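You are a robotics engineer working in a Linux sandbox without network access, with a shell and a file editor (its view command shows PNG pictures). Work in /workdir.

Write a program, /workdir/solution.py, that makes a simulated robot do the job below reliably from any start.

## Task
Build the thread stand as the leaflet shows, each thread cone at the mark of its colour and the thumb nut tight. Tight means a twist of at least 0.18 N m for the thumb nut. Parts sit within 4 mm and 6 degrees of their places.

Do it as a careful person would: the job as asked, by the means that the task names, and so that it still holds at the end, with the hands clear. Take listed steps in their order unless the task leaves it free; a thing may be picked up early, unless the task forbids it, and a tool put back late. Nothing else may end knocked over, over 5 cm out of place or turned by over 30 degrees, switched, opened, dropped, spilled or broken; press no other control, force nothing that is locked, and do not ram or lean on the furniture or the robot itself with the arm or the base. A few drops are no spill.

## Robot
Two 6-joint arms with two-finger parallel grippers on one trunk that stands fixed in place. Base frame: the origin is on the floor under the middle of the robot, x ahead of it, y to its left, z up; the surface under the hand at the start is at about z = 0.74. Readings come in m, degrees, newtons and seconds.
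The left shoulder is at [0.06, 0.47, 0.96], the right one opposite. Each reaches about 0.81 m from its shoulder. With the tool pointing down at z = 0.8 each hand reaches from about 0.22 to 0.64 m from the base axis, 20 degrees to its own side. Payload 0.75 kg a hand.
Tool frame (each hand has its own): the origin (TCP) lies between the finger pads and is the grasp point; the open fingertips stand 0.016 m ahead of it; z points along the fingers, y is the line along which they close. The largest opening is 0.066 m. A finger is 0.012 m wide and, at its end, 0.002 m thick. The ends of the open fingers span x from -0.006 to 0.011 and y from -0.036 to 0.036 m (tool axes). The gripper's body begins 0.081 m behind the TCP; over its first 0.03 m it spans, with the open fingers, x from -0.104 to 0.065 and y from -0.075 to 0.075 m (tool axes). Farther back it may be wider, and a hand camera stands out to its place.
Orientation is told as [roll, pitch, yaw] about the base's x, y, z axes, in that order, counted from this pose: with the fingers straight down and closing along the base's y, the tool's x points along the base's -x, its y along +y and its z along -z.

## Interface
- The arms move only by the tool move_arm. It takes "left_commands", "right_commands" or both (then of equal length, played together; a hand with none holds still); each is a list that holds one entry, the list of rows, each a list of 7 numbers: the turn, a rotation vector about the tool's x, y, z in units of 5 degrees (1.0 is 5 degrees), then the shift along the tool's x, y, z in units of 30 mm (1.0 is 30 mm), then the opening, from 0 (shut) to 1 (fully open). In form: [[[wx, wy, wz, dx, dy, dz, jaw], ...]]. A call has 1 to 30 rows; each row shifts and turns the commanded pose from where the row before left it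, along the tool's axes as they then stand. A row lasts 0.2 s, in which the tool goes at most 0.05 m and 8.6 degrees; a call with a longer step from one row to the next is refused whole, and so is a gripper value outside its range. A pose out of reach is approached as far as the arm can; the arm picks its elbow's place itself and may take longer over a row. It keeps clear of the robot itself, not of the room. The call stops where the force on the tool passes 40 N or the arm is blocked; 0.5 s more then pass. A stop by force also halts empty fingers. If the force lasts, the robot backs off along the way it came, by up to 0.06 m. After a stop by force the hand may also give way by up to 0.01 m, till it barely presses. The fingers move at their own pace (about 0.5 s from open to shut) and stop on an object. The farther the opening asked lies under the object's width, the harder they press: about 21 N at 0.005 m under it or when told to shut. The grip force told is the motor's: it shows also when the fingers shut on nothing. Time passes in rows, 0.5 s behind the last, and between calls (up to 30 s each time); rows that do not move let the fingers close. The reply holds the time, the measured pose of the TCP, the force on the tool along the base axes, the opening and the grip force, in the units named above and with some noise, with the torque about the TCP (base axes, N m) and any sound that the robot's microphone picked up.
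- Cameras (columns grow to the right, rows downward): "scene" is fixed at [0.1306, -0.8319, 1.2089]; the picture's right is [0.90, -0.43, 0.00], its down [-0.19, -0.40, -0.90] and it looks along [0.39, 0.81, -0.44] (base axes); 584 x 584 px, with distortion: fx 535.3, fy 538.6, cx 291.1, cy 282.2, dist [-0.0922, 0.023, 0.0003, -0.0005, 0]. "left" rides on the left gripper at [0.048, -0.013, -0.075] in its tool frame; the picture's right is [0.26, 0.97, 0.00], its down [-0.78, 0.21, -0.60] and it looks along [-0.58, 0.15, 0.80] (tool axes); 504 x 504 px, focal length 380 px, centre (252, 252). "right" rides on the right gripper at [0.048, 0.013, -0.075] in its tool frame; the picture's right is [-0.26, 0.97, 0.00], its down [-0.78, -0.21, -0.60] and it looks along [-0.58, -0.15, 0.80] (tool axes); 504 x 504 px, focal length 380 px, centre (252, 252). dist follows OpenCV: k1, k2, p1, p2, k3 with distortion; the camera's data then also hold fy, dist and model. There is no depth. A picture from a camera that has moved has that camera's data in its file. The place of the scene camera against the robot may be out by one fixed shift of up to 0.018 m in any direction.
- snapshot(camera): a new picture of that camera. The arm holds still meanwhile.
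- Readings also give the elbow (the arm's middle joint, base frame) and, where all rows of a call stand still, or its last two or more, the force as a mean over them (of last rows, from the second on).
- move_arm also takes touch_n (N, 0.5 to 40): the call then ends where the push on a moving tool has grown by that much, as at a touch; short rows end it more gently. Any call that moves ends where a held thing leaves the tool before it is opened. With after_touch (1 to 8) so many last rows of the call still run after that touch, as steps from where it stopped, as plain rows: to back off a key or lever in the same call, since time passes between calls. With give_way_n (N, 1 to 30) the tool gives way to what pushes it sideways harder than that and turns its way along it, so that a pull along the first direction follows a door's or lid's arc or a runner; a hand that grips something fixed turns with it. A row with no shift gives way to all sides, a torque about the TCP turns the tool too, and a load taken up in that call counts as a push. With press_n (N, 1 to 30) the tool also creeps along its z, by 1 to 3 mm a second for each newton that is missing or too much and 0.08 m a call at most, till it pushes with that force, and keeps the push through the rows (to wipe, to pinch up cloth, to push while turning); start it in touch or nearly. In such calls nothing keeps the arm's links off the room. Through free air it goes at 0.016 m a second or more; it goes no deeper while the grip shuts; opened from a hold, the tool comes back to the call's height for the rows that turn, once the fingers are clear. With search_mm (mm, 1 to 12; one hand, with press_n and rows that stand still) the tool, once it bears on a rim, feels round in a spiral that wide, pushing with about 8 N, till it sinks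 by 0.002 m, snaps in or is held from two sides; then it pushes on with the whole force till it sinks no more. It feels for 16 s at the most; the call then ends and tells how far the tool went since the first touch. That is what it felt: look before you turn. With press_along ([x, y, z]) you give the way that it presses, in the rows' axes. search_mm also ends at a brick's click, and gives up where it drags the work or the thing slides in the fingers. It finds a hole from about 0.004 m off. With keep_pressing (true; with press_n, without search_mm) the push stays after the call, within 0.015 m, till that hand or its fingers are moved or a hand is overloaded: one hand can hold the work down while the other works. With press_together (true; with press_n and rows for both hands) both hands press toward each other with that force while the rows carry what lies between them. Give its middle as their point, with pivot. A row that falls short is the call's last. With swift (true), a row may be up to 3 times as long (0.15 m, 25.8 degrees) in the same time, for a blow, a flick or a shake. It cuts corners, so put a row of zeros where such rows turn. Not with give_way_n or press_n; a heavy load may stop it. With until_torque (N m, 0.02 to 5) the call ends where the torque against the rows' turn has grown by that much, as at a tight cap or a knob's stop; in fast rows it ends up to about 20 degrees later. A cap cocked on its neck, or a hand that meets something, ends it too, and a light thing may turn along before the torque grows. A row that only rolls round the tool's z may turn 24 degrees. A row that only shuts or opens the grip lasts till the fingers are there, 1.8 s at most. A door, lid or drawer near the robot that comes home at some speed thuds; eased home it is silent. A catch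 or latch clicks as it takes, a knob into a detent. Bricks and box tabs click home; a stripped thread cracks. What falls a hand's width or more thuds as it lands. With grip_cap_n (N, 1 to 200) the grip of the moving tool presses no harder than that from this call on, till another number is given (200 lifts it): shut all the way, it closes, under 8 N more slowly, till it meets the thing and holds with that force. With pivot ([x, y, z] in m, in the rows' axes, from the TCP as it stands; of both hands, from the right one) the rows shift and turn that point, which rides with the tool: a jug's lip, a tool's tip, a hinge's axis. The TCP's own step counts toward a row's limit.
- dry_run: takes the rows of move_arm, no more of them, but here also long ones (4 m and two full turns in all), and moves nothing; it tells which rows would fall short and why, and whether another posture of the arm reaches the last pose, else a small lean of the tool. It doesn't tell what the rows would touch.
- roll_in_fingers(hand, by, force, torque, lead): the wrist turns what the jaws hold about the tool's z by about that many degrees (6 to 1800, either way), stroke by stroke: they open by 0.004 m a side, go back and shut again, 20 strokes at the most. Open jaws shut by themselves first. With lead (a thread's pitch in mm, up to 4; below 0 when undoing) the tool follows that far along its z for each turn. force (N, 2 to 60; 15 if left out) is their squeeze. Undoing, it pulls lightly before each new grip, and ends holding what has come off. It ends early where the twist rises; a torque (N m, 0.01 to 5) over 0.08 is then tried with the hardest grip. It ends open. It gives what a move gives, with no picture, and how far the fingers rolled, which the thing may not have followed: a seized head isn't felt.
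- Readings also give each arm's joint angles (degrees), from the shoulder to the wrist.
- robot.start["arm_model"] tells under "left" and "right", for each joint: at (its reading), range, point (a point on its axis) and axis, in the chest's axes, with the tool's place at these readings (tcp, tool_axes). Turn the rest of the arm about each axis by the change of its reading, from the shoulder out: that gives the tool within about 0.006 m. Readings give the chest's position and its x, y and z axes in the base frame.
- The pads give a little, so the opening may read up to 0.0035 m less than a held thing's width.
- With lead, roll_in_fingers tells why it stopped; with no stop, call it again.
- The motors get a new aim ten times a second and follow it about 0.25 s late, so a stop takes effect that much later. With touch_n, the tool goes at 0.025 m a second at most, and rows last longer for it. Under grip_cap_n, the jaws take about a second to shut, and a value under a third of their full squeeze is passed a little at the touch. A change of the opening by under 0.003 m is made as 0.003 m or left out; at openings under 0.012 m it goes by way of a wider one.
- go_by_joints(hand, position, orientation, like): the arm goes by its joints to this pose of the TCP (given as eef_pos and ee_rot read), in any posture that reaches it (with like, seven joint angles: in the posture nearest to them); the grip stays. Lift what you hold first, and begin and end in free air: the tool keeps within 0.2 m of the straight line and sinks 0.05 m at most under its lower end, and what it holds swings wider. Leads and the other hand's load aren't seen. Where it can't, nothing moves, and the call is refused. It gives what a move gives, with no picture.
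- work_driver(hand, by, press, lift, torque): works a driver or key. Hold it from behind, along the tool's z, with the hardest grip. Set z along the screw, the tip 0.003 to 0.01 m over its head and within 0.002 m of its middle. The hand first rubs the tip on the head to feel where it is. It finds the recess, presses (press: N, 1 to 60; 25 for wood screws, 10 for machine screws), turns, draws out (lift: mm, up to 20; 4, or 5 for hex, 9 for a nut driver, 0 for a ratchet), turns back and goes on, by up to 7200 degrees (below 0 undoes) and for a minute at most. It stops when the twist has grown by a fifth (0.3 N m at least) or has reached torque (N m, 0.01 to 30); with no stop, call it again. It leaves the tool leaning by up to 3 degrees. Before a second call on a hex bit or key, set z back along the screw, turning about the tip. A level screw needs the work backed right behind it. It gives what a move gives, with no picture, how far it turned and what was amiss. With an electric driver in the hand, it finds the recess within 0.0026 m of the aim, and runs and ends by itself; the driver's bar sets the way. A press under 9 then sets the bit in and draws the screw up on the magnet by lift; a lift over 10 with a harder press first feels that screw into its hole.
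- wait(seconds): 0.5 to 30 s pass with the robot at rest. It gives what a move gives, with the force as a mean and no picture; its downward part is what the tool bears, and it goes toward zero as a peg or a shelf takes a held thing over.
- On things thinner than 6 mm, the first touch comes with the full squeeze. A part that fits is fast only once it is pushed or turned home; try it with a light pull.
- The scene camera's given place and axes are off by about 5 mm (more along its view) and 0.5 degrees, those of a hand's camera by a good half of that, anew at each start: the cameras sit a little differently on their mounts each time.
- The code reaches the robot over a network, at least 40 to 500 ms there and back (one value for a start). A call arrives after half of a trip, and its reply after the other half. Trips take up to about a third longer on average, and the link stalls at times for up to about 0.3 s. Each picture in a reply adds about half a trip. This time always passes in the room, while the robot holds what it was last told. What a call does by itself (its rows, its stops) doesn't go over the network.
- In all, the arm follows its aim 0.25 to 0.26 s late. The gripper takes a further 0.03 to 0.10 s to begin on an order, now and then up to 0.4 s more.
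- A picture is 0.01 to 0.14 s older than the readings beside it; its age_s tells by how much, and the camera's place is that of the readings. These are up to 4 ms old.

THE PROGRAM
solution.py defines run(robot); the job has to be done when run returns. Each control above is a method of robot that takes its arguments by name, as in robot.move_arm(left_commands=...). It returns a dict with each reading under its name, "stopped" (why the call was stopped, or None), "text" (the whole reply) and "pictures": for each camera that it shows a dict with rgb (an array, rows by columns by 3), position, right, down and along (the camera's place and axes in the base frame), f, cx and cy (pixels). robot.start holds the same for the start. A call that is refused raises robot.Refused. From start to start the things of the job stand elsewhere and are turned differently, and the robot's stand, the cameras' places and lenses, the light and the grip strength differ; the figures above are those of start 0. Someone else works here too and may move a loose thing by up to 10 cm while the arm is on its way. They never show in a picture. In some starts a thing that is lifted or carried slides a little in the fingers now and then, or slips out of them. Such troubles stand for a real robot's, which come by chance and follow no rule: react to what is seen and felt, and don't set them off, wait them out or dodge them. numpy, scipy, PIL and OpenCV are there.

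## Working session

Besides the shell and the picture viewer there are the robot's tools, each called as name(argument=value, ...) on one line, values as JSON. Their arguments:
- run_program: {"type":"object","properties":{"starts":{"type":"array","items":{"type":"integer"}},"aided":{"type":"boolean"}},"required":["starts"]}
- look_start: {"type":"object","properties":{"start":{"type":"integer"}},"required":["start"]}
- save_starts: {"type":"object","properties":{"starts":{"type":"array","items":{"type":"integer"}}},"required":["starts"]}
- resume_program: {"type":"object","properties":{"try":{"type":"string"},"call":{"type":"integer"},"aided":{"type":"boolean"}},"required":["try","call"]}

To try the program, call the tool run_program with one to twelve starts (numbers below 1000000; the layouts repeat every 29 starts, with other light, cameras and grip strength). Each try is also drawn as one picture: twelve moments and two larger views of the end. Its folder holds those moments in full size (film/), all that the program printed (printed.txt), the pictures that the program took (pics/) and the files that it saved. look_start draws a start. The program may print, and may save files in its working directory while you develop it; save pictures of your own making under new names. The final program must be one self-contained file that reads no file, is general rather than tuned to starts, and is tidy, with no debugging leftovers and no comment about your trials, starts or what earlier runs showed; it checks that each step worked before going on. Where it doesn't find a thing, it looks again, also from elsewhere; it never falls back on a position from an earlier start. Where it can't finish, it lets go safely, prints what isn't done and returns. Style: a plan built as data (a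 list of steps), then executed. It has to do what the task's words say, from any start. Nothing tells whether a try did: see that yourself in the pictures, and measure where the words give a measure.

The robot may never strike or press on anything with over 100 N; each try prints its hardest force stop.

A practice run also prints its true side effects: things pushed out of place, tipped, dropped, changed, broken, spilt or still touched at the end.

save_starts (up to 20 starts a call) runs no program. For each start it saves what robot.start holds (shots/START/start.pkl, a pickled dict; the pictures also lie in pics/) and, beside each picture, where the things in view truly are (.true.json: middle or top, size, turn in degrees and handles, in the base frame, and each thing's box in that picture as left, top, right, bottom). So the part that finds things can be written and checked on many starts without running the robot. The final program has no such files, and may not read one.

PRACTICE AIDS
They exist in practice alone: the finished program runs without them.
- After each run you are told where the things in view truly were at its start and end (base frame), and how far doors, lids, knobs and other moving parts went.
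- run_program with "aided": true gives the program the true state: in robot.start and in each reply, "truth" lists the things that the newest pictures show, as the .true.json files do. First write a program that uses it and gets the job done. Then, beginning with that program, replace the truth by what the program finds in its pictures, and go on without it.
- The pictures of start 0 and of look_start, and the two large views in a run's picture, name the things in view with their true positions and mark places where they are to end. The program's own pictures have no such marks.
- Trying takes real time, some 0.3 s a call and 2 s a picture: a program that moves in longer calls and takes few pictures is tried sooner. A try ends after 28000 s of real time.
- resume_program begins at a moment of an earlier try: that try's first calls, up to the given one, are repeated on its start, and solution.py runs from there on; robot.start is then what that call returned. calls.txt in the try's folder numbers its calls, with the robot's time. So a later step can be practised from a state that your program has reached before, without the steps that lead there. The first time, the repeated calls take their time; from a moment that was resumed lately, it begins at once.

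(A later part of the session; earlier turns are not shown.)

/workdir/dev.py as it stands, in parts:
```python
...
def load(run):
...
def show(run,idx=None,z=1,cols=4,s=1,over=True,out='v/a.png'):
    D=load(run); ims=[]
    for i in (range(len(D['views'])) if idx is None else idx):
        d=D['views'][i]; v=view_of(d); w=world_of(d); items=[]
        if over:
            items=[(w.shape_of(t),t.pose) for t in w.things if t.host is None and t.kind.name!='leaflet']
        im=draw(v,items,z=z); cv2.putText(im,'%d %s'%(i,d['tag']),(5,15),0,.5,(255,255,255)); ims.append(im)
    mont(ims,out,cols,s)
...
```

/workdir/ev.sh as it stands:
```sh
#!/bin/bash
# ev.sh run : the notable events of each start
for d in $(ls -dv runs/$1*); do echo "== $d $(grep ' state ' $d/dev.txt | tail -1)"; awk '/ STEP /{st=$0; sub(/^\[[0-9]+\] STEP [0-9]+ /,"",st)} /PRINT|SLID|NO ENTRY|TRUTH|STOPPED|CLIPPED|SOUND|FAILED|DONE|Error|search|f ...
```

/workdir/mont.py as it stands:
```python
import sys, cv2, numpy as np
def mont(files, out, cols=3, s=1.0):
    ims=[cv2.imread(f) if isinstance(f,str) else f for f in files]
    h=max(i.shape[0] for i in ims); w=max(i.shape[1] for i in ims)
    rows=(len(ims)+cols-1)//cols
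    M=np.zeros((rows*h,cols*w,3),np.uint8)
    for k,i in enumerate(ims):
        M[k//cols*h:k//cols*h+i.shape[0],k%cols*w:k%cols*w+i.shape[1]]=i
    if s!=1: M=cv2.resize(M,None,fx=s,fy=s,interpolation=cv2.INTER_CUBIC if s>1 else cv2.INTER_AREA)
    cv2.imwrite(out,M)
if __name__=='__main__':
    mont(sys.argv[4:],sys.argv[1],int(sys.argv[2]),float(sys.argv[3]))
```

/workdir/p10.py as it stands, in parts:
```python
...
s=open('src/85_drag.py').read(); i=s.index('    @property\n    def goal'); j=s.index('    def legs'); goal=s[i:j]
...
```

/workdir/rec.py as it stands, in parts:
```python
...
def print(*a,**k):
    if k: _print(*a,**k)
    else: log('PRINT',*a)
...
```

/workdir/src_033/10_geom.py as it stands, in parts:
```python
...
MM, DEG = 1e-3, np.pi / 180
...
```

run_program(starts=[8,9,26,13,17,20,21,23,25,0], aided=true)

```text
start 8: the program ran to its end; ended at 914 s after 188 calls; force stops 0; side effects: none; picture: runs/033_start8/film.png
truly, at the start (base frame, m): thread stand base middle [0.434, 0.142, 0.768], turned -88.0 degrees; spool pin middle [0.471, -0.052, 0.796], turned -87.0 degrees; spool plate middle [0.302, -0.266, 0.744], turned -150.0 degrees; cone holder middle [0.279, 0.548, 0.759], turned 55.0 degrees; blue thread cone middle [0.431, 0.534, 0.795], turned -121.0 degrees; spool pin middle [0.473, -0.087, 0.796], turned -87.0 degrees; spool plate middle [0.627, -0.206, 0.744], turned 20.0 degrees; cone holder middle [0.287, 0.287, 0.759], turned 10.0 degrees; orange thread cone middle [0.548, 0.461, 0.795], turned 131.0 degrees; spool pin middle [0.475, -0.122, 0.796], turned -87.0 degrees; spool plate middle [0.334, -0.072, 0.744], turned 2.0 degrees; cone holder middle [0.292, 0.337, 0.759], turned -12.0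 degrees; red thread cone middle [0.371, 0.354, 0.795], turned -118.0 degrees; spool pin middle [0.476, -0.157, 0.796], turned -87.0 degrees; spool plate middle [0.391, -0.245, 0.744], turned -1.0 degrees; cone holder middle [0.279, 0.405, 0.759], turned -78.0 degrees
truly, at the end (base frame, m): thread stand base middle [0.434, 0.142, 0.768], turned -88.0 degrees; spool pin middle [0.471, -0.052, 0.796], turned -87.0 degrees; spool plate middle [0.302, -0.266, 0.744], turned -150.0 degrees; cone holder middle [0.279, 0.548, 0.759], turned 55.0 degrees; blue thread cone middle [0.431, 0.534, 0.795], turned -121.0 degrees; spool pin middle [0.473, -0.087, 0.796], turned -87.0 degrees; spool plate middle [0.627, -0.206, 0.744], turned 20.0 degrees; cone holder middle [0.287, 0.287, 0.759], turned 10.0 degrees; orange thread cone middle [0.548, 0.461, 0.795], turned 131.0 degrees; spool pin middle [0.475, -0.122, 0.796], turned -87.0 degrees; spool plate middle [0.334, -0.072, 0.744], turned 2.0 degrees; cone holder middle [0.292, 0.337, 0.759], turned -12.0 degrees; red thread cone middle [0.371, 0.354, 0.795], turned -118.0 degrees; spool pin middle [0.476, -0.157, 0.796], turned -87.0 degrees; spool plate middle [0.391, -0.245, 0.744], turned -1.0 degrees; cone holder middle [0.279, 0.405, 0.759], turned -78.0 degrees

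start 9: the program ran to its end; ended at 1781 s after 833 calls; force stops 0; side effects: none; picture: runs/033_start9/film.png
truly, at the start (base frame, m): thread stand base middle [0.442, 0.024, 0.768], turned -89.0 degrees; spool pin middle [0.5, -0.165, 0.796], turned -90.0 degrees; spool plate middle [0.296, -0.207, 0.744], turned 119.0 degrees; cone holder middle [0.265, 0.349, 0.759], turned -150.0 degrees; blue thread cone middle [0.367, 0.348, 0.795], turned -98.0 degrees; spool pin middle [0.5, -0.2, 0.796], turned -90.0 degrees; spool plate middle [0.393, -0.327, 0.744], turned 96.0 degrees; cone holder middle [0.492, 0.302, 0.759], turned 133.0 degrees; orange thread cone middle [0.559, 0.374, 0.795], turned -39.0 degrees; spool pin middle [0.5, -0.235, 0.796], turned -90.0 degrees; spool plate middle [0.297, -0.328, 0.744], turned -105.0 degrees; cone holder middle [0.285, 0.219, 0.759], turned 63.0 degrees; red thread cone middle [0.429, 0.228, 0.795], turned -92.0 degrees; spool pin middle [0.5, -0.27, 0.796], turned -90.0 degrees; spool plate middle [0.272, -0.429, 0.744], turned -156.0 degrees; cone holder middle [0.358, 0.236, 0.759], turned -161.0 degrees
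truly, at the end (base frame, m): thread stand base middle [0.291, -0.026, 0.768], turned -87.0 degrees; spool plate middle [0.277, 0.011, 0.776], turned 62.0 degrees; blue thread cone middle [0.274, 0.085, 0.836], turned -139.0 degrees; spool plate middle [0.273, 0.085, 0.776], turned -155.0 degrees; orange thread cone middle [0.278, 0.011, 0.836], turned -96.0 degrees; spool plate middle [0.281, -0.063, 0.776], turned -88.0 degrees; red thread cone middle [0.282, -0.063, 0.836], turned -132.0 degrees; spool plate middle [0.285, -0.136, 0.776], turned 73.0 degrees; green thread cone middle [0.285, -0.136, 0.836], turned 91.0 degrees; lower mast middle [0.337, -0.023, 0.82], turned 3.0 degrees; upper mast middle [0.336, -0.023, 0.914], turned 3.0 degrees; thread guide middle [0.309, -0.024, 0.956], turned -88.0 degrees; thumb nut middle [0.335, -0.023, 0.974], turned -139.0 degrees; pin block middle [0.497, -0.264, 0.754], turned -90.0 degrees

start 26: the program ran to its end; ended at 1672 s after 847 calls; force stops 0; side effects: none; picture: runs/033_start26/film.png
truly, at the start (base frame, m): thread stand base middle [0.445, 0.05, 0.768], turned -90.0 degrees; spool pin middle [0.509, -0.164, 0.796], turned -92.0 degrees; spool plate middle [0.426, -0.226, 0.744], turned 37.0 degrees; cone holder middle [0.53, 0.381, 0.759], turned -67.0 degrees; blue thread cone middle [0.404, 0.37, 0.795], turned -68.0 degrees; spool pin middle [0.508, -0.199, 0.796], turned -92.0 degrees; spool plate middle [0.352, -0.386, 0.744], turned -179.0 degrees; cone holder middle [0.313, 0.332, 0.759], turned -81.0 degrees; orange thread cone middle [0.581, 0.301, 0.795], turned 18.0 degrees; spool pin middle [0.507, -0.234, 0.796], turned -92.0 degrees; spool plate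 middle [0.64, -0.271, 0.744], turned -109.0 degrees; cone holder middle [0.233, 0.219, 0.759], turned -111.0 degrees; red thread cone middle [0.299, 0.252, 0.795], turned 108.0 degrees; spool pin middle [0.506, -0.269, 0.796], turned -92.0 degrees; spool plate middle [0.387, -0.465, 0.744], turned -89.0 degrees; cone holder middle [0.259, 0.341, 0.759], turned 169.0 degrees
truly, at the end (base frame, m): thread stand base middle [0.293, -0.023, 0.768], turned -87.0 degrees; spool plate middle [0.274, 0.087, 0.776], turned 144.0 degrees; blue thread cone middle [0.275, 0.086, 0.836], turned -109.0 degrees; spool plate middle [0.283, -0.06, 0.776], turned 168.0 degrees; orange thread cone middle [0.279, 0.013, 0.836], turned -57.0 degrees; spool plate middle [0.287, -0.135, 0.776], turned -92.0 degrees; red thread cone middle [0.283, -0.06, 0.836], turned 82.0 degrees; spool plate middle [0.279, 0.013, 0.776], turned -85.0 degrees; green thread cone middle [0.288, -0.133, 0.836], turned -52.0 degrees; lower mast middle [0.339, -0.021, 0.82], turned 3.0 degrees; upper mast middle [0.338, -0.021, 0.914], turned 3.0 degrees; thread guide middle [0.311, -0.022, 0.956], turned -87.0 degrees; thumb nut middle [0.337, -0.021, 0.974], turned -173.0 degrees; pin block middle [0.498, -0.264, 0.754], turned -91.0 degrees

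start 13: the program ran to its end; ended at 1913 s after 970 calls; force stops 0; side effects: none; picture: runs/033_start13/film.png
truly, at the start (base frame, m): thread stand base middle [0.55, 0.058, 0.768], turned -88.0 degrees; spool pin middle [0.596, -0.184, 0.796], turned -90.0 degrees; spool plate middle [0.391, -0.397, 0.744], turned -139.0 degrees; cone holder middle [0.427, 0.233, 0.759], turned 178.0 degrees; blue thread cone middle [0.593, 0.352, 0.795], turned 117.0 degrees; spool pin middle [0.596, -0.219, 0.796], turned -90.0 degrees; spool plate middle [0.338, -0.3, 0.744], turned -32.0 degrees; cone holder middle [0.51, 0.35, 0.759], turned -118.0 degrees; orange thread cone middle [0.712, 0.317, 0.795], turned -70.0 degrees; spool pin middle [0.596, -0.254, 0.796], turned -90.0 degrees; spool plate middle [0.398, -0.183, 0.744], turned -41.0 degrees; cone holder middle [0.745, 0.413, 0.759], turned -4.0 degrees; red thread cone middle [0.545, 0.267, 0.795], turned -173.0 degrees; spool pin middle [0.596, -0.289, 0.796], turned -90.0 degrees; spool plate middle [0.469, -0.308, 0.744], turned 77.0 degrees; cone holder middle [0.368, 0.256, 0.759], turned -156.0 degrees
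truly, at the end (base frame, m): thread stand base middle [0.379, -0.089, 0.768], turned -89.0 degrees; spool plate middle [0.367, -0.125, 0.776], turned -110.0 degrees; blue thread cone middle [0.366, 0.022, 0.836], turned 71.0 degrees; spool plate middle [0.367, -0.052, 0.776], turned 44.0 degrees; orange thread cone middle [0.368, -0.053, 0.836], turned -115.0 degrees; spool plate middle [0.366, 0.022, 0.776], turned -43.0 degrees; red thread cone middle [0.367, -0.125, 0.836], turned 162.0 degrees; spool plate middle [0.369, -0.201, 0.776], turned 108.0 degrees; green thread cone middle [0.368, -0.2, 0.836], turned 149.0 degrees; lower mast middle [0.425, -0.088, 0.82], turned -89.0 degrees; upper mast middle [0.424, -0.088, 0.914], turned 1.0 degrees; thread guide middle [0.396, -0.088, 0.956], turned -91.0 degrees; thumb nut middle [0.423, -0.088, 0.974], turned 180.0 degrees; pin block middle [0.586, -0.285, 0.754], turned -88.0 degrees

start 17: the program ran to its end; ended at 1665 s after 848 calls; force stops 0; side effects: none; picture: runs/033_start17/film.png
truly, at the start (base frame, m): thread stand base middle [0.432, 0.024, 0.768], turned -88.0 degrees; spool pin middle [0.493, -0.173, 0.796], turned -95.0 degrees; cone holder middle [0.263, 0.248, 0.759], turned -97.0 degrees; blue thread cone middle [0.478, 0.356, 0.795], turned -151.0 degrees; spool pin middle [0.49, -0.208, 0.796], turned -95.0 degrees; spool plate middle [0.611, -0.282, 0.744], turned 97.0 degrees; cone holder middle [0.418, 0.438, 0.759], turned 45.0 degrees; orange thread cone middle [0.613, 0.337, 0.795], turned 176.0 degrees; spool pin middle [0.487, -0.243, 0.796], turned -95.0 degrees; spool plate middle [0.332, -0.273, 0.744], turned -58.0 degrees; cone holder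 middle [0.272, 0.304, 0.759], turned -83.0 degrees; red thread cone middle [0.46, 0.252, 0.795], turned 51.0 degrees; spool pin middle [0.484, -0.277, 0.796], turned -95.0 degrees; spool plate middle [0.258, -0.174, 0.744], turned 145.0 degrees; cone holder middle [0.287, 0.401, 0.759], turned 68.0 degrees; green thread cone middle [0.652, 0.452, 0.795], turned -146.0 degrees
truly, at the end (base frame, m): thread stand base middle [0.296, -0.021, 0.768], turned -88.0 degrees; spool pin middle [0.28, 0.09, 0.802], turned -124.0 degrees; spool plate middle [0.288, -0.131, 0.776], turned 43.0 degrees; blue thread cone middle [0.279, 0.089, 0.836], turned 165.0 degrees; spool plate middle [0.285, -0.058, 0.776], turned 129.0 degrees; orange thread cone middle [0.283, 0.017, 0.836], turned -137.0 degrees; spool plate middle [0.283, 0.015, 0.776], turned -87.0 degrees; red thread cone middle [0.286, -0.057, 0.836], turned 9.0 degrees; spool plate middle [0.279, 0.091, 0.776], turned 93.0 degrees; green thread cone middle [0.288, -0.131, 0.836], turned 174.0 degrees; lower mast middle [0.342, -0.019, 0.82], turned 3.0 degrees; upper mast middle [0.341, -0.019, 0.914], turned 3.0 degrees; thread guide middle [0.314, -0.021, 0.956], turned -87.0 degrees; thumb nut middle [0.34, -0.019, 0.974], turned -55.0 degrees; pin block middle [0.482, -0.271, 0.754], turned -94.0 degrees

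start 20: the program ran to its end; ended at 2594 s after 1154 calls; force stops 0; side effects: none; picture: runs/033_start20/film.png
truly, at the start (base frame, m): thread stand base middle [0.582, 0.089, 0.768], turned -94.0 degrees; spool pin middle [0.685, -0.153, 0.796], turned -89.0 degrees; spool plate middle [0.45, -0.378, 0.744], turned -11.0 degrees; cone holder middle [0.454, 0.318, 0.759], turned 96.0 degrees; blue thread cone middle [0.544, 0.405, 0.795], turned -95.0 degrees; spool pin middle [0.685, -0.188, 0.796], turned -89.0 degrees; spool plate middle [0.436, -0.243, 0.744], turned -57.0 degrees; cone holder middle [0.401, 0.274, 0.759], turned -11.0 degrees; orange thread cone middle [0.625, 0.362, 0.795], turned 85.0 degrees; spool pin middle [0.686, -0.223, 0.796], turned -89.0 degrees; spool plate middle [0.412, -0.136, 0.744], turned 61.0 degrees; cone holder middle [0.504, 0.305, 0.759], turned -71.0 degrees; red thread cone middle [0.576, 0.285, 0.795], turned -173.0 degrees; spool pin middle [0.687, -0.258, 0.796], turned -89.0 degrees; spool plate middle [0.531, -0.151, 0.744], turned -176.0 degrees; cone holder middle [0.398, 0.345, 0.759], turned -69.0 degrees
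truly, at the end (base frame, m): thread stand base middle [0.421, -0.126, 0.768], turned -90.0 degrees; spool plate middle [0.408, -0.014, 0.776], turned 19.0 degrees; blue thread cone middle [0.408, -0.017, 0.836], turned -137.0 degrees; spool plate middle [0.409, -0.089, 0.776], turned 28.0 degrees; orange thread cone middle [0.409, -0.087, 0.836], turned 67.0 degrees; spool plate middle [0.409, -0.237, 0.776], turned 45.0 degrees; red thread cone middle [0.409, -0.163, 0.836], turned 158.0 degrees; spool plate middle [0.409, -0.163, 0.776], turned -150.0 degrees; green thread cone middle [0.408, -0.237, 0.836], turned -95.0 degrees; lower mast middle [0.466, -0.125, 0.82], turned -89.0 degrees; upper mast middle [0.466, -0.125, 0.914], turned -88.0 degrees; thread guide middle [0.44, -0.127, 0.956], turned -88.0 degrees; thumb nut middle [0.466, -0.125, 0.974], turned -142.0 degrees

start 21: the program ran to its end; ended at 1891 s after 939 calls; force stops 0; side effects: none; picture: runs/033_start21/film.png
truly, at the start (base frame, m): thread stand base middle [0.448, 0.092, 0.768], turned -88.0 degrees; spool pin middle [0.505, -0.111, 0.796], turned -93.0 degrees; spool plate middle [0.288, -0.182, 0.744], turned 52.0 degrees; cone holder middle [0.268, 0.226, 0.759], turned -52.0 degrees; blue thread cone middle [0.448, 0.319, 0.795], turned -105.0 degrees; spool pin middle [0.503, -0.146, 0.796], turned -93.0 degrees; spool plate middle [0.317, -0.414, 0.744], turned -91.0 degrees; cone holder middle [0.673, 0.338, 0.759], turned -148.0 degrees; orange thread cone middle [0.601, 0.336, 0.795], turned -171.0 degrees; spool pin middle [0.502, -0.181, 0.796], turned -93.0 degrees; spool plate middle [0.397, -0.256, 0.744], turned 149.0 degrees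; cone holder middle [0.375, 0.471, 0.759], turned 115.0 degrees; red thread cone middle [0.353, 0.308, 0.795], turned 21.0 degrees; spool pin middle [0.5, -0.216, 0.796], turned -93.0 degrees; spool plate middle [0.267, -0.287, 0.744], turned 170.0 degrees; cone holder middle [0.266, 0.341, 0.759], turned 55.0 degrees
truly, at the end (base frame, m): thread stand base middle [0.288, -0.021, 0.768], turned -88.0 degrees; spool plate middle [0.275, 0.017, 0.776], turned 22.0 degrees; blue thread cone middle [0.271, 0.09, 0.836], turned -149.0 degrees; spool plate middle [0.277, -0.057, 0.776], turned -102.0 degrees; orange thread cone middle [0.272, 0.017, 0.836], turned 143.0 degrees; spool plate middle [0.271, 0.089, 0.776], turned -105.0 degrees; red thread cone middle [0.277, -0.058, 0.836], turned -31.0 degrees; spool plate middle [0.281, -0.132, 0.776], turned 114.0 degrees; green thread cone middle [0.283, -0.133, 0.836], turned -54.0 degrees; lower mast middle [0.334, -0.019, 0.819], turned 3.0 degrees; upper mast middle [0.334, -0.019, 0.914], turned 4.0 degrees; thread guide middle [0.307, -0.02, 0.956], turned -87.0 degrees; thumb nut middle [0.333, -0.019, 0.974], turned 145.0 degrees; pin block middle [0.492, -0.214, 0.754], turned -92.0 degrees

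start 23: the program ran to its end; ended at 2238 s after 962 calls; force stops 0; side effects: none; picture: runs/033_start23/film.png
truly, at the start (base frame, m): thread stand base middle [0.545, 0.045, 0.768], turned -90.0 degrees; spool pin middle [0.6, -0.159, 0.796], turned -97.0 degrees; spool plate middle [0.461, -0.43, 0.744], turned 175.0 degrees; cone holder middle [0.557, 0.445, 0.759], turned -110.0 degrees; blue thread cone middle [0.53, 0.34, 0.795], turned 50.0 degrees; spool pin middle [0.596, -0.194, 0.796], turned -97.0 degrees; spool plate middle [0.439, -0.239, 0.744], turned -89.0 degrees; cone holder middle [0.324, 0.362, 0.759], turned -163.0 degrees; orange thread cone middle [0.629, 0.313, 0.795], turned -106.0 degrees; spool pin middle [0.591, -0.229, 0.796], turned -97.0 degrees; spool plate middle [0.391, -0.133, 0.744], turned -146.0 degrees; cone holder middle [0.72, 0.316, 0.759], turned -115.0 degrees; red thread cone middle [0.54, 0.24, 0.795], turned -85.0 degrees; spool pin middle [0.587, -0.263, 0.796], turned -97.0 degrees; spool plate middle [0.475, -0.342, 0.744], turned -109.0 degrees; cone holder middle [0.432, 0.346, 0.759], turned -173.0 degrees
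truly, at the end (base frame, m): thread stand base middle [0.377, -0.095, 0.768], turned -88.0 degrees; spool plate middle [0.361, 0.016, 0.776], turned -137.0 degrees; blue thread cone middle [0.361, 0.015, 0.836], turned 8.0 degrees; spool plate middle [0.363, -0.058, 0.776], turned 3.0 degrees; orange thread cone middle [0.364, -0.06, 0.836], turned -149.0 degrees; spool pin middle [0.361, 0.016, 0.802], turned -27.0 degrees; spool plate middle [0.369, -0.206, 0.776], turned -147.0 degrees; red thread cone middle [0.366, -0.132, 0.836], turned -65.0 degrees; spool plate middle [0.367, -0.132, 0.776], turned -107.0 degrees; green thread cone middle [0.368, -0.207, 0.836], turned -110.0 degrees; lower mast middle [0.423, -0.093, 0.82], turned -88.0 degrees; upper mast middle [0.422, -0.093, 0.914], turned -87.0 degrees; thread guide middle [0.395, -0.094, 0.956], turned -87.0 degrees; thumb nut middle [0.421, -0.093, 0.974], turned -47.0 degrees

start 25: the program ran to its end; ended at 1985 s after 848 calls; force stops 0; side effects: none; picture: runs/033_start25/film.png
truly, at the start (base frame, m): thread stand base middle [0.448, 0.046, 0.768], turned -95.0 degrees; spool pin middle [0.491, -0.158, 0.796], turned -87.0 degrees; spool plate middle [0.284, -0.24, 0.744], turned -86.0 degrees; cone holder middle [0.419, 0.433, 0.759], turned -11.0 degrees; blue thread cone middle [0.515, 0.336, 0.795], turned 171.0 degrees; spool pin middle [0.493, -0.193, 0.796], turned -87.0 degrees; spool plate middle [0.406, -0.178, 0.744], turned 95.0 degrees; cone holder middle [0.347, 0.347, 0.759], turned 178.0 degrees; orange thread cone middle [0.699, 0.364, 0.795], turned -179.0 degrees; spool pin middle [0.494, -0.228, 0.796], turned -87.0 degrees; spool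 plate middle [0.407, -0.417, 0.744], turned 97.0 degrees; cone holder middle [0.412, 0.371, 0.759], turned 60.0 degrees; red thread cone middle [0.322, 0.259, 0.795], turned -125.0 degrees; spool pin middle [0.496, -0.262, 0.796], turned -87.0 degrees; spool plate middle [0.3, -0.45, 0.744], turned -91.0 degrees; cone holder middle [0.308, 0.133, 0.759], turned -75.0 degrees
truly, at the end (base frame, m): thread stand base middle [0.289, -0.017, 0.768], turned -86.0 degrees; spool pin middle [0.269, 0.093, 0.802], turned -115.0 degrees; spool plate middle [0.285, -0.128, 0.776], turned -69.0 degrees; blue thread cone middle [0.269, 0.092, 0.836], turned 128.0 degrees; spool plate middle [0.269, 0.093, 0.776], turned -171.0 degrees; orange thread cone middle [0.275, 0.017, 0.836], turned 123.0 degrees; spool plate middle [0.274, 0.019, 0.776], turned 106.0 degrees; red thread cone middle [0.28, -0.057, 0.836], turned -151.0 degrees; spool plate middle [0.279, -0.055, 0.776], turned -42.0 degrees; green thread cone middle [0.285, -0.129, 0.836], turned 23.0 degrees; lower mast middle [0.334, -0.014, 0.82], turned 5.0 degrees; upper mast middle [0.334, -0.014, 0.914], turned 5.0 degrees; thread guide middle [0.307, -0.016, 0.956], turned -86.0 degrees; thumb nut middle [0.333, -0.014, 0.974], turned -139.0 degrees; pin block middle [0.49, -0.257, 0.754], turned -87.0 degrees

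start 0: the program ran to its end; ended at 1670 s after 861 calls; force stops 1, the hardest at 40 N; side effects: none; picture: runs/033_start0/film.png
truly, at the start (base frame, m): thread stand base middle [0.404, 0.038, 0.768], turned -89.0 degrees; spool pin middle [0.5, -0.165, 0.796], turned -90.0 degrees; spool plate middle [0.313, -0.411, 0.744], turned 128.0 degrees; cone holder middle [0.342, 0.342, 0.759], turned -32.0 degrees; blue thread cone middle [0.432, 0.348, 0.795], turned -121.0 degrees; spool pin middle [0.5, -0.2, 0.796], turned -90.0 degrees; spool plate middle [0.336, -0.177, 0.744], turned -97.0 degrees; cone holder middle [0.276, 0.436, 0.759], turned -101.0 degrees; orange thread cone middle [0.668, 0.305, 0.795], turned 2.0 degrees; spool pin middle [0.5, -0.235, 0.796], turned -90.0 degrees; spool plate middle [0.328, -0.287, 0.744], turned 110.0 degrees; cone holder middle [0.501, 0.436, 0.759], turned 113.0 degrees; red thread cone middle [0.452, 0.25, 0.795], turned -112.0 degrees; spool pin middle [0.5, -0.27, 0.796], turned -90.0 degrees; spool plate middle [0.687, -0.333, 0.744], turned -16.0 degrees; cone holder middle [0.252, 0.374, 0.759], turned 54.0 degrees
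truly, at the end (base frame, m): thread stand base middle [0.288, -0.021, 0.768], turned -86.0 degrees; spool plate middle [0.279, -0.06, 0.776], turned 160.0 degrees; blue thread cone middle [0.267, 0.089, 0.836], turned -161.0 degrees; spool plate middle [0.267, 0.089, 0.776], turned -5.0 degrees; orange thread cone middle [0.274, 0.014, 0.836], turned -8.0 degrees; spool plate middle [0.274, 0.014, 0.776], turned 83.0 degrees; red thread cone middle [0.278, -0.061, 0.836], turned -153.0 degrees; spool plate middle [0.284, -0.132, 0.776], turned 111.0 degrees; green thread cone middle [0.285, -0.133, 0.836], turned -80.0 degrees; lower mast middle [0.334, -0.018, 0.82], turned 4.0 degrees; upper mast middle [0.332, -0.018, 0.914], turned 4.0 degrees; thread guide middle [0.305, -0.019, 0.956], turned -87.0 degrees; thumb nut middle [0.332, -0.018, 0.974], turned -157.0 degrees; pin block middle [0.499, -0.263, 0.754], turned -90.0 degrees
```

```bash
cd /workdir; ./ev.sh 033 150 14
```

```text
== runs/033_start0 [861] state s25 t=1670 real=1565 cpu=147 mb=460
[210] held v46 True sup 0.74 n 50 [0.2 0. -0.1] [-0.3 4.1 0.1] SLID pin
[258] held v54 True sup 0.83 n 36 [3.1 -0.1 -2.9] [0.4 -6.4 -0. ] SLID pin
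[344] TRUTH plate [323. -373. 745.] off [13.3 39.8 0.1] tilt 0 yaw 127.0
[345] TRUTH plate [327. -359. 745.] off [17.3 53.8 0.1] tilt 0 yaw 128.0
[346] STOPPED row 1 (right hand): the force on the tool passed its limit at 40 N (the readings are from after the stop)
[346] PRINT plate 3: the right arm was stopped: stopped in row 1 (right hand): the force on the tool passed its limit at 40 N (the readings are from a
[349] PRINT plate 3: the plate is not at its place
[349] search plate [309.7 -412.8 740.3]
[352] found at [325.3 -360.3 739.7] [0. 0. 1.]
[860] PRINT The thumb nut took a twist of about 0.33 N m.
[861] ALL DONE grip 21.0
== runs/033_start8 [188] state failed t=914 real=1205 cpu=514 mb=470
[125] PRINT find the parts: not found: leaflet, green cone, holder
[138] CLIPPED ["left hand out of reach, approached as far as the arm can: row 18 (row 18: the arm would meet the robot's body; short by 0.009 m and 5.
[139] PRINT find the parts: the left arm was at the end of its reach
[166] CLIPPED ["left hand out of reach, approached as far as the arm can: row 6 (row 6: the arm would meet the robot's body; short by 0.006 m and 4.0 
[167] PRINT find the parts: the left arm was at the end of its reach
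[177] CLIPPED ["left hand out of reach, approached as far as the arm can: row 11 (row 11: the arm would meet the robot's body; short by 0.007 m and 2.
[178] PRINT find the parts: the left arm was at the end of its reach
[187] CLIPPED ["left hand out of reach, approached as far as the arm can: row 18 (row 18: the arm would meet the robot's body; short by 0.006 m and 3.
[188] PRINT find the parts: the left arm was at the end of its reach
[188] FAILED find the parts
== runs/033_start9 [833] state s25 t=1780 real=1628 cpu=144 mb=466
[290] TRUTH plate [369. -407. 744.] off [-25.2 44.2 -1.3] tilt 0 yaw 75.0
[291] PRINT plate 1: the plate is not at its place
[291] search plate [394.2 -451.2 740.7]
[293] found at [368.1 -401.4 739.8] [0. 0. 1.]
[832] PRINT The thumb nut took a twist of about 0.31 N m.
[833] ALL DONE grip 26.0
== runs/033_start13 [970] state s25 t=1913 real=1778 cpu=205 mb=472
[67] PRINT slide the base within reach: the guide arm is not at its place
[67] search guide arm [345.3 53.6 740.1]
[71] found at [387.5 -28.2 739.9] [-0. -0. 1.]
[244] held v55 True sup 0.62 n 36 [4.3 -0.1 -5.8] [0.2 -8.9 -0.1] SLID pin
[244] NO ENTRY pin [2.3 3.1 7.3 7.8 -4.5 0.1]
[487] held v95 True sup 0.91 n 68 [-1. -0. 0.2] [-0.1 4.1 0.2] SLID holder
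[592] TRUTH green cone held [487. 322. 761.] off [-44.8 -16.8 -152.1] tilt 94 yaw 145.0
[592] STOPPED row 9 (left hand): the held thing left the tool
[592] SOUND heard: thud
[592] PRINT cone 4: the left arm was stopped: stopped in row 9 (left hand): the held thing left the tool
[596] search green cone [530.8 339. 858. ]
[600] found at [524.9 362.7 770.5] [-0.7 -0.7 -0.1]
[601] TRUTH green cone [487. 322. 761.] off [2.6 -3.8 -5. ] tilt 94 yaw 145.0
[969] PRINT The thumb nut took a twist of about 0.33 N m.
== runs/033_start17 [848] state s25 t=1665 real=1629 cpu=153 mb=474
[592] held v102 True sup 0.75 n 120 [0.9 -0. -0.2] [0.6 -4.1 -0.1] SLID red cone
[847] PRINT The thumb nut took a twist of about 0.30 N m.
[848] ALL DONE grip 32.8
== runs/033_start20 [1154] state s25 t=2594 real=2306 cpu=176 mb=459
[268] CLIPPED ["right hand out of reach, approached as far as the arm can: row 8 (row 8: the arm would meet the robot's body; short by 0.009 m and 2.0
[270] PRINT pin 1: the right arm was at the end of its reach
[274] held v55 True sup 0.89 n 65 [-0.2 -0.2 2.3] [0.4 -33. -0.6] SLID pin
[435] held v80 True sup 0.89 n 159 [0.8 -0.1 4.7] [-0.1 0.2 -0. ] SLID plate
[653] PRINT cone 4: the green cone is not where it was put
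[653] search green cone [573.8 -27.8 770.4]
[657] found at [564.8 -19.3 739.9] [0. 0. 1.]
[1038] STOPPED row 1 (right hand): the held thing left the tool
[1059] STOPPED row 6 (right hand): the held thing left the tool
[1088] STOPPED row 1 (right hand): the held thing left the tool
[1114] STOPPED row 1 (right hand): the held thing left the tool
[1125] PRINT thumb nut: the thumb nut is not on its stud
[1153] PRINT The thumb nut took a twist of about 0.31 N m.
[1154] ALL DONE grip 20.2
== runs/033_start21 [939] state s25 t=1891 real=1831 cpu=169 mb=465
[643] TRUTH red cone held [565. 479. 795.] off [-11.9 71.9 -121.9] tilt 1 yaw 48.0
[643] STOPPED row 6 (left hand): the held thing left the tool
[643] SOUND heard: thud
[643] PRINT cone 3: the left arm was stopped: stopped in row 6 (left hand): the held thing left the tool
[647] search red cone [576.2 407.2 861.8]
[649] found at [572.5 477.4 739.8] [0. 0. 1.]
[938] PRINT The thumb nut took a twist of about 0.30 N m.
[939] ALL DONE grip 28.5
== runs/033_start23 [962] state s25 t=2238 real=2043 cpu=187 mb=461
[68] PRINT lay out the guide arm: the guide arm is not at its place
[68] search guide arm [369.5 162.2 740.1]
[71] found at [380.2 92.6 740.3] [-0. 0. 1.]
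[961] PRINT The thumb nut took a twist of about 0.40 N m.
[962] ALL DONE grip 33.0
== runs/033_start25 [848] state s25 t=1985 real=1831 cpu=155 mb=459
[587] PRINT cone 2: row 1 steps farther than a row can; nothing moved
[667] STOPPED row 9 (right hand): the held thing left the tool
[667] PRINT upper mast: the right arm was stopped: stopped in row 9 (right hand): the held thing left the tool
[671] search upper mast [493.1 -313.6 790.6]
[673] found at [493.9 -312.5 745. ] [0. -0. 1.]
[847] PRINT The thumb nut took a twist of about 0.45 N m.
[848] ALL DONE grip 33.4
== runs/033_start26 [847] state s25 t=1672 real=1686 cpu=150 mb=465
[846] PRINT The thumb nut took a twist of about 0.40 N m.
[847] ALL DONE grip 26.8
```

```bash
cd /workdir; cut -c1-200 runs/033_start8/dev.txt | head -50; cat dev.py | head -70
```

```text
[0] STEP 0 find the parts
[70]   likeliest leaflet 0.46 [525.6  19.5 740.8]
[70]   likeliest guide arm 0.56 [768.5 409.8 740.3]
[70]   likeliest guide arm 0.56 [768.5 409.8 740.3]
[75]   likeliest leaflet 0.46 [525.6  19.5 740.8]
[81]   likeliest holder 0.40 [315.  131.5 740. ]
[86]   likeliest holder 0.45 [559.  596.1 739.8]
[92]   likeliest holder 0.45 [559.  596.1 739.8]
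[98]   likeliest holder 0.45 [559.  596.1 739.8]
[102]   likeliest holder 0.45 [559.  596.1 739.8]
[108]   likeliest holder 0.45 [559.  596.1 739.8]
[125] PRINT find the parts: not found: leaflet, green cone, holder
[138] CLIPPED ["left hand out of reach, approached as far as the arm can: row 18 (row 18: the arm would meet the robot's body; short by 0.009 m and 5.0 degrees)"]
[139]   trouble in follow : the left arm was at the end of its reach
[139] PRINT find the parts: the left arm was at the end of its reach
[166] CLIPPED ["left hand out of reach, approached as far as the arm can: row 6 (row 6: the arm would meet the robot's body; short by 0.006 m and 4.0 degrees)"]
[167]   trouble in follow : the left arm was at the end of its reach
[167] PRINT find the parts: the left arm was at the end of its reach
[177] CLIPPED ["left hand out of reach, approached as far as the arm can: row 11 (row 11: the arm would meet the robot's body; short by 0.007 m and 2.0 degrees)"]
[178]   trouble in follow : the left arm was at the end of its reach
[178] PRINT find the parts: the left arm was at the end of its reach
[187] CLIPPED ["left hand out of reach, approached as far as the arm can: row 18 (row 18: the arm would meet the robot's body; short by 0.006 m and 3.0 degrees)"]
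[188]   trouble in follow : the left arm was at the end of its reach
[188] PRINT find the parts: the left arm was at the end of its reach
[188] FAILED find the parts
[188] state failed t=914 real=1205 cpu=514 mb=470
import glob,pickle,json,sys,time
for f in sorted(glob.glob('/workdir/src/*.py')): exec(compile(open(f).read(),f,'exec'))
from mont import mont
np.set_printoptions(precision=3,suppress=True,linewidth=200)
def campose(p): 
    U,_,V=np.linalg.svd(np.array([p['right'],p['down'],p['along']]).T); return frame(p['position'],U@V)
def draw(view,items,crop=None,z=2):
    im=cv2.resize(view.rgb[...,::-1].clip(0,255).astype('uint8'),None,fx=z,fy=z,interpolation=cv2.INTER_CUBIC)
    for k,(sh,T) in enumerate(items):
        for u in view.outline(sh,T)[1]:
            cv2.circle(im,tuple(np.int32(((u+.5)*z-.5)*8)),5,[(0,255,0),(255,0,255),(0,255,255),(255,255,0)][k%4],-1,cv2.LINE_AA,3)
    if crop:
        c=np.int32(view.project(np.array(crop[0]))*z); r=crop[1]*z; c=np.clip(c,r,im.shape[0]-r)
        im=im[c[1]-r:c[1]+r,c[0]-r:c[0]+r]
    return im[::-1,::-1].copy()
def shots(log):
    out=[]
    for t,r in pickle.load(open(log,'rb')):
        if 'left_eef_pos' in r: last=r
        if t.startswith('snap'):
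            h=t.split()[1]; out.append((h,last,r['pictures'][h],r.get('truth')))
    return out
def refine(build,g,obs,sig,iters=4,cov=spread(5,5,3,3),reach=2.0,names=None):
    """obs: list of [view,pose]; refines shape parameters g (mm) with prior sig"""
    g=np.array(g,float); g0=g.copy(); sig=np.maximum(np.broadcast_to(sig,g.shape),1e-4); G=[o[1] for o in obs]
    for it in range(iters):
        sh=build(g); D=[]
        for i in range(len(g)):
            for e in (1e-3,-1e-3):
                s2=build(g+e*np.eye(len(g))[i])
                if len(s2.data)==len(sh.data): break
            D.append((s2.data[:,:3]-sh.data[:,:3])/e)
        D=np.array(D); H=np.diag(1/sig**2); b=(g0-g)/sig**2; sup=[]
        for o,gs in zip(obs,G):
            v=o[0]; f=Fit(v,sh,gs,cov,o[1],(reach+1,reach,1.5)); o[1]=T=f.pose; sup.append(f.support)
            idx=sh.seen_from(carry(inv(T),v.pose[:3,3])); idx=idx[v.shows(carry(T,sh.data[idx,:3]))]
            P,uv,n,pa,w=v.outline(sh,T)
            if len(uv)<8: continue
            off,wo=v.edges(uv,n,pa,reach)
            gr=np.stack([((v.project(P+1e-5*e)-uv)*n).sum(1)/1e-5 for e in np.eye(3)],1)
            J=np.c_[gr,np.cross(P-T[:3,3],gr)]; K=((D[:,idx]@T[:3,:3].T)*gr).sum(2).T
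            w=w*wo**2/(1+(off/(reach*.6))**2)**2
            sft=lever(gs[:3,3]-v.pose[:3,3]); pr=inv(cov+sft@v.doubt@sft.T)
            A=inv(J.T@(J*w[:,None])+pr); C=K.T@(J*w[:,None])
            H+=K.T@(K*w[:,None])-C@A@C.T; b+=K.T@(w*off)-C@A@(J.T@(w*off)+pr@gap(T,gs))
        g=g+np.linalg.solve(H,b)
    sd=np.sqrt(np.diag(inv(H)))
    print('support %.2f'%np.mean(sup),' '.join('%s=%.2f(%.2f)'%(n,a,b) for n,a,b in zip(names.split(',') if names else range(99),g,sd)))
    return g
def plot(series,xl,yl,w=440,h=300,title='',line=False):
    im=np.full((h,w,3),255,np.uint8); f=lambda x,y:(int((x-xl[0])/(xl[1]-xl[0])*(w-1)),int((yl[1]-y)/(yl[1]-yl[0])*(h-1)))
    st=10**np.floor(np.log10((yl[1]-yl[0])/2.5)); st*=5 if (yl[1]-yl[0])/st>14 else 1
    for y in np.arange(np.ceil(yl[0]/st)*st,yl[1],st): cv2.line(im,f(xl[0],y),f(xl[1],y),(215,)*3); cv2.putText(im,'%g'%round(y,3),f(xl[0],y),0,.35,(90,)*3)
    cv2.line(im,f(0,yl[0]),f(0,yl[1]),(215,)*3); cv2.putText(im,title,(40,14),0,.5,(0,0,0))
    for k,(x,y) in enumerate(series):
        c=[(0,0,220),(220,0,0),(0,150,0),(0,150,220),(200,0,200),(0,0,0)][k%6]; P=[f(a,b) for a,b in zip(x,y)]
        for p in P: cv2.circle(im,p,2,c,-1)
        if line: cv2.polylines(im,[np.int32(P)],False,c,1)
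    return im
import os
def rundir(run): return sorted(d for d in glob.glob(f'/workdir/runs/{run}*') if '_start' not in run or d.endswith(run))[0]
def load(run):
    dr=rundir(run); f=open(dr+'/views.pkl','rb'); D=pickle.load(f)
    if 'views' in D: return D
    V=[D]
    while True:
        try: V.append(pickle.load(f))
        except Exception: break
    P=sorted([p for p in glob.glob(dr+'/pics/*.png') if not os.path.basename(p).startswith('000')],key=lambda p:int(os.path.basename(p).split('_')[0]))
    for d,p in zip(V,P[-len(V):] if len(P)>len(V)+1 else P): d['file']=p
```

View /workdir/shots/8/pics/000_scene.png

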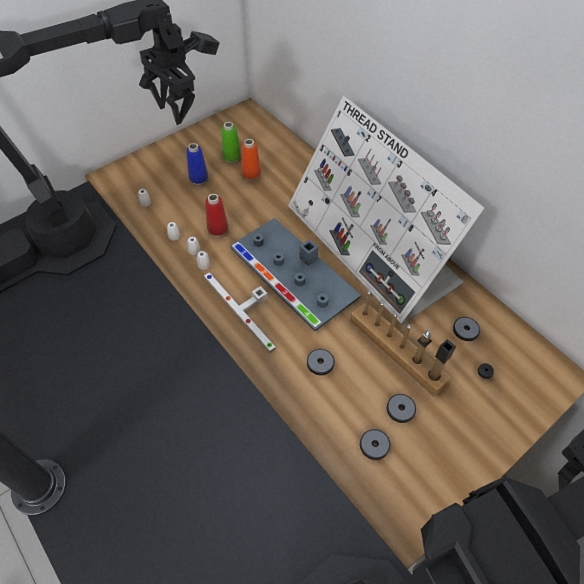

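```bash
cd /workdir; sed -n 70,110p dev.py; python - <<'EOF'
import pickle,glob,json,numpy as np
np.set_printoptions(precision=3,suppress=True)
for f in sorted(glob.glob('runs/*/state_s1.pkl'))+['runs/033_start8/state_failed.pkl']:
    S=pickle.load(open(f,'rb'))
    if not ('033' in f or '031' in f or '027' in f or '029' in f): continue
    T={t[0]:t[1][:2,3] for t in S['things']}
    print(f.split('/')[1],S['table'][0],S['table'][1],'base',T['base'],'leaf',T.get('leaflet'), 'calls',S['call'])
for t in S['things']: print(t[0],t[1][:3,3])
EOF
```

```text
    for d,p in zip(V,P[-len(V):] if len(P)>len(V)+1 else P): d['file']=p
    E=dr+'/end.pkl' if os.path.exists(dr+'/end.pkl') else max(glob.glob(dr+'/state_*.pkl'),key=os.path.getmtime,default=None)
    return dict(views=V,cal=E and pickle.load(open(E,'rb'))['cal'])
def view_of(d):
    pic=dict(d['pic'],rgb=cv2.imdecode(d['pic']['rgb'],1)) if 'pic' in d else dict(f=d['f'],cx=252,cy=252,rgb=cv2.imread(d['file'])[...,::-1])
    v=View(pic,d['hand'],d['motors'],finger_mask(d['mount'],d['width'])); v.pose,v.doubt=d['pose'],d['doubt']; v.tag=d['tag']; v.d=d; return v
def tri(obs):
    A=np.zeros((3,3)); b=np.zeros(3)
    for v,uv in obs: r=v.ray(uv); M=np.eye(3)-np.outer(r,r); A+=M; b+=M@v.pose[:3,3]
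    p=np.linalg.solve(A,b); return (p-[0,0,TABLE])/MM,round(max(norm(v.project(p)-uv) for v,uv in obs),1)
import copy as copymod
def moved(s,T):
    s=copymod.deepcopy(s); R=T[:3,:3]; s.data[:,:3]=carry(T,s.data[:,:3])
    for i in (3,6,9,12): s.data[:,i:i+3]=s.data[:,i:i+3]@R.T
    s.blocks=[(f@R.T,o+(f@R.T)@T[:3,3]) for f,o in s.blocks]; return s
def fitpart(build,names,g,sig,views,T,psig=(5,5,4,.01,.01,.01),reaches=(5,4,3,2,1.5),crop=70,z=3,mid=.02):
    n=len(g); G=np.r_[g,np.zeros(6)]; U=[MM]*3+[DEG]*3
    b=lambda G:moved(build(G[:n]),nudged(frame(R=T[:3,:3]),G[n:]*U))
    for v in views: v.doubt=spread(.3,.3,.05,.05)
    import io,contextlib
    for r in reaches:
        with contextlib.redirect_stdout(io.StringIO()) as o: G=refine(b,G,[[v,frame(T[:3,3])] for v in views],np.r_[np.broadcast_to(sig,n),psig],2,spread(.01,.01,.001,.001),r,names+',x,y,z,lx,ly,yaw')
    print(o.getvalue(),end=''); P=nudged(T,G[n:]*U)
    return [draw(v,[(build(G[:n]),P)],(carry(P,[0,0,mid]),crop),z) for v in views]
def load_views(run):
    D=load(run); cal=Calibration(); cal.__dict__.update(D['cal'])
    for d in D['views']: d['pose']=cal.camera(d['hand'],d['motors'])[0]; d['doubt']=cal.doubt(d['hand'],d['motors']); d['mount']=cal.mount(d['hand'])
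    return D,cal,[view_of(d) for d in D['views']]
def world_of(d):
    w=World(); w.things=[Thing(KINDS[r[0]],r[1],None,r[4] and Seat(*r[4]) if len(r)>4 else None,r[3]) for r in d['things']]
    for t,r in zip(w.things,d['things']): t.host=w.things[r[2]] if r[2]>=0 else None
    for t in w.things:
        if t.held: t.pose=d['tool']@d['in_hand']
    return w
def show(run,idx=None,z=1,cols=4,s=1,over=True,out='v/a.png'):
    D=load(run); ims=[]
    for i in (range(len(D['views'])) if idx is None else idx):
        d=D['views'][i]; v=view_of(d); w=world_of(d); items=[]
        if over:
            items=[(w.shape_of(t),t.pose) for t in w.things if t.host is None and t.kind.name!='leaflet']
        im=draw(v,items,z=z); cv2.putText(im,'%d %s'%(i,d['tag']),(5,15),0,.5,(255,255,255)); ims.append(im)
027_start1 [ 0.246 -0.504] [0.791 0.696] base [0.501 0.099] leaf [0.592 0.098] calls 62
027_start10 [ 0.198 -0.556] [0.743 0.644] base [0.451 0.051] leaf [0.544 0.043] calls 66
027_start11 [ 0.246 -0.556] [0.791 0.644] base [0.51  0.056] leaf [0.595 0.047] calls 63
027_start3 [ 0.154 -0.504] [0.699 0.696] base [0.393 0.091] leaf [0.502 0.093] calls 100
027_start4 [ 0.198 -0.564] [0.743 0.636] base [0.447 0.032] leaf [0.549 0.044] calls 66
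027_start5 [ 0.246 -0.552] [0.791 0.648] base [0.473 0.043] leaf [ 0.595 -0.006] calls 63
027_start6 [ 0.206 -0.556] [0.751 0.644] base [0.443 0.066] leaf [0.556 0.039] calls 64
027_start7 [ 0.194 -0.548] [0.739 0.652] base [0.443 0.03 ] leaf [0.543 0.052] calls 79
029_start12 [ 0.25  -0.556] [0.795 0.644] base [0.496 0.044] leaf [0.591 0.052] calls 67
029_start14 [ 0.246 -0.564] [0.791 0.636] base [0.494 0.04 ] leaf [0.591 0.022] calls 67
029_start15 [ 0.254 -0.556] [0.799 0.644] base [0.49 0.03] leaf [ 0.606 -0.014] calls 68
029_start18 [ 0.198 -0.552] [0.743 0.648] base [0.447 0.043] leaf [0.552 0.055] calls 76
029_start19 [ 0.254 -0.512] [0.799 0.688] base [0.504 0.075] leaf [0.608 0.081] calls 64
029_start21 [ 0.206 -0.556] [0.751 0.644] base [0.451 0.09 ] leaf [0.554 0.04 ] calls 63
029_start22 [ 0.206 -0.556] [0.751 0.644] base [0.431 0.056] leaf [0.552 0.042] calls 65
029_start23 [ 0.31  -0.556] [0.855 0.644] base [0.553 0.045] leaf [0.652 0.032] calls 62
029_start24 [ 0.198 -0.56 ] [0.743 0.64 ] base [0.448 0.043] leaf [0.548 0.038] calls 72
031_start12 [ 0.25  -0.556] [0.795 0.644] base [0.496 0.045] leaf [0.591 0.053] calls 62
031_start13 [ 0.294 -0.552] [0.839 0.648] base [0.549 0.061] leaf [0.646 0.048] calls 66
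031_start14 [ 0.246 -0.564] [0.791 0.636] base [0.494 0.04 ] leaf [0.591 0.022] calls 64
031_start15 [ 0.254 -0.556] [0.799 0.644] base [0.49 0.03] leaf [ 0.605 -0.013] calls 73
031_start16 [ 0.242 -0.552] [0.787 0.648] base [0.451 0.039] leaf [0.577 0.044] calls 65
031_start17 [ 0.198 -0.56 ] [0.743 0.64 ] base [0.428 0.02 ] leaf [0.534 0.066] calls 67
031_start20 [ 0.342 -0.508] [0.887 0.692] base [0.581 0.086] leaf [0.697 0.091] calls 65
031_start21 [ 0.206 -0.556] [0.751 0.644] base [0.451 0.09 ] leaf [0.554 0.04 ] calls 65
031_start23 [ 0.31  -0.556] [0.855 0.644] base [0.553 0.045] leaf [0.653 0.032] calls 61
031_start25 [ 0.202 -0.564] [0.747 0.636] base [0.45  0.039] leaf [0.552 0.058] calls 65
033_start0 [ 0.198 -0.56 ] [0.743 0.64 ] base [0.407 0.035] leaf [0.542 0.027] calls 63
033_start13 [ 0.302 -0.552] [0.847 0.648] base [0.549 0.062] leaf [0.647 0.049] calls 63
033_start17 [ 0.198 -0.56 ] [0.743 0.64 ] base [0.429 0.02 ] leaf [0.534 0.066] calls 67
033_start20 [ 0.342 -0.508] [0.887 0.692] base [0.582 0.086] leaf [0.698 0.091] calls 66
033_start21 [ 0.202 -0.556] [0.747 0.644] base [0.451 0.09 ] leaf [0.553 0.039] calls 65
033_start23 [ 0.31  -0.556] [0.855 0.644] base [0.553 0.044] leaf [0.653 0.031] calls 64
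033_start25 [ 0.202 -0.564] [0.747 0.636] base [0.45  0.038] leaf [0.552 0.058] calls 62
033_start26 [ 0.198 -0.552] [0.743 0.648] base [0.442 0.05 ] leaf [0.55  0.031] calls 66
033_start9 [ 0.202 -0.552] [0.747 0.648] base [0.442 0.026] leaf [0.546 0.031] calls 64
033_start8 [ 0.194 -0.452] [0.739 0.748] base [0.425 0.143] leaf None calls 188
base [0.425 0.143 0.74 ]
rack [ 0.469 -0.147  0.741]
pin [ 0.464 -0.05   0.746]
pin [ 0.466 -0.085  0.747]
pin [ 0.467 -0.12   0.747]
pin [ 0.469 -0.155  0.747]
upper mast [ 0.471 -0.195  0.747]
lower mast [ 0.474 -0.239  0.747]
red cone [0.38  0.554 0.74 ]
guide arm [0.769 0.41  0.74 ]
plate [ 0.327 -0.071  0.74 ]
plate [0.687 0.003 0.741]
plate [ 0.62  -0.201  0.74 ]
plate [ 0.297 -0.263  0.741]
holder [0.272 0.542 0.74 ]
holder [0.323 0.494 0.74 ]
holder [0.349 0.451 0.74 ]
thumb nut [ 0.573 -0.294  0.74 ]
blue cone [0.318 0.735 0.74 ]
orange cone [0.455 0.743 0.74 ]
```

```bash
cd /workdir; python - <<'EOF'
from dev import *
D=load('033_start8'); c=D['cal']
print(c['x'][:17]/np.r_[[DEG]*6,[MM]*3,[DEG]*2,[MM]*3,[DEG]*3]); print(c['x'][17:34]/np.r_[[DEG]*6,[MM]*3,[DEG]*2,[MM]*3,[DEG]*3]); print(c['x'][34:].reshape(-1,3))
print([(s[0],s[-1]) for s in c['sightings']])
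show('033_start8',range(0,16),cols=4,s=.7)
EOF
```

```text
[58.681 -0.56   0.281 -0.628  2.014  0.558  0.    -0.     6.72  -0.297  0.504  0.313  3.07   0.808  0.544  0.154  0.189]
[ 0.341 -0.243  0.463  0.146  0.573 -0.933 -0.    -0.    -1.554 -0.087  0.044 -5.752 -1.513  6.267 -0.049  0.094 -0.015]
[[0.536 0.612 1.051]
 [0.425 0.143 0.04 ]]
[('left', 34), ('left', 34), ('left', 34), ('left', 34), ('left', 34), ('left', 34), ('right', 37), ('right', 37), ('right', 37), ('right', 37), ('right', 37), ('right', 37)]
```

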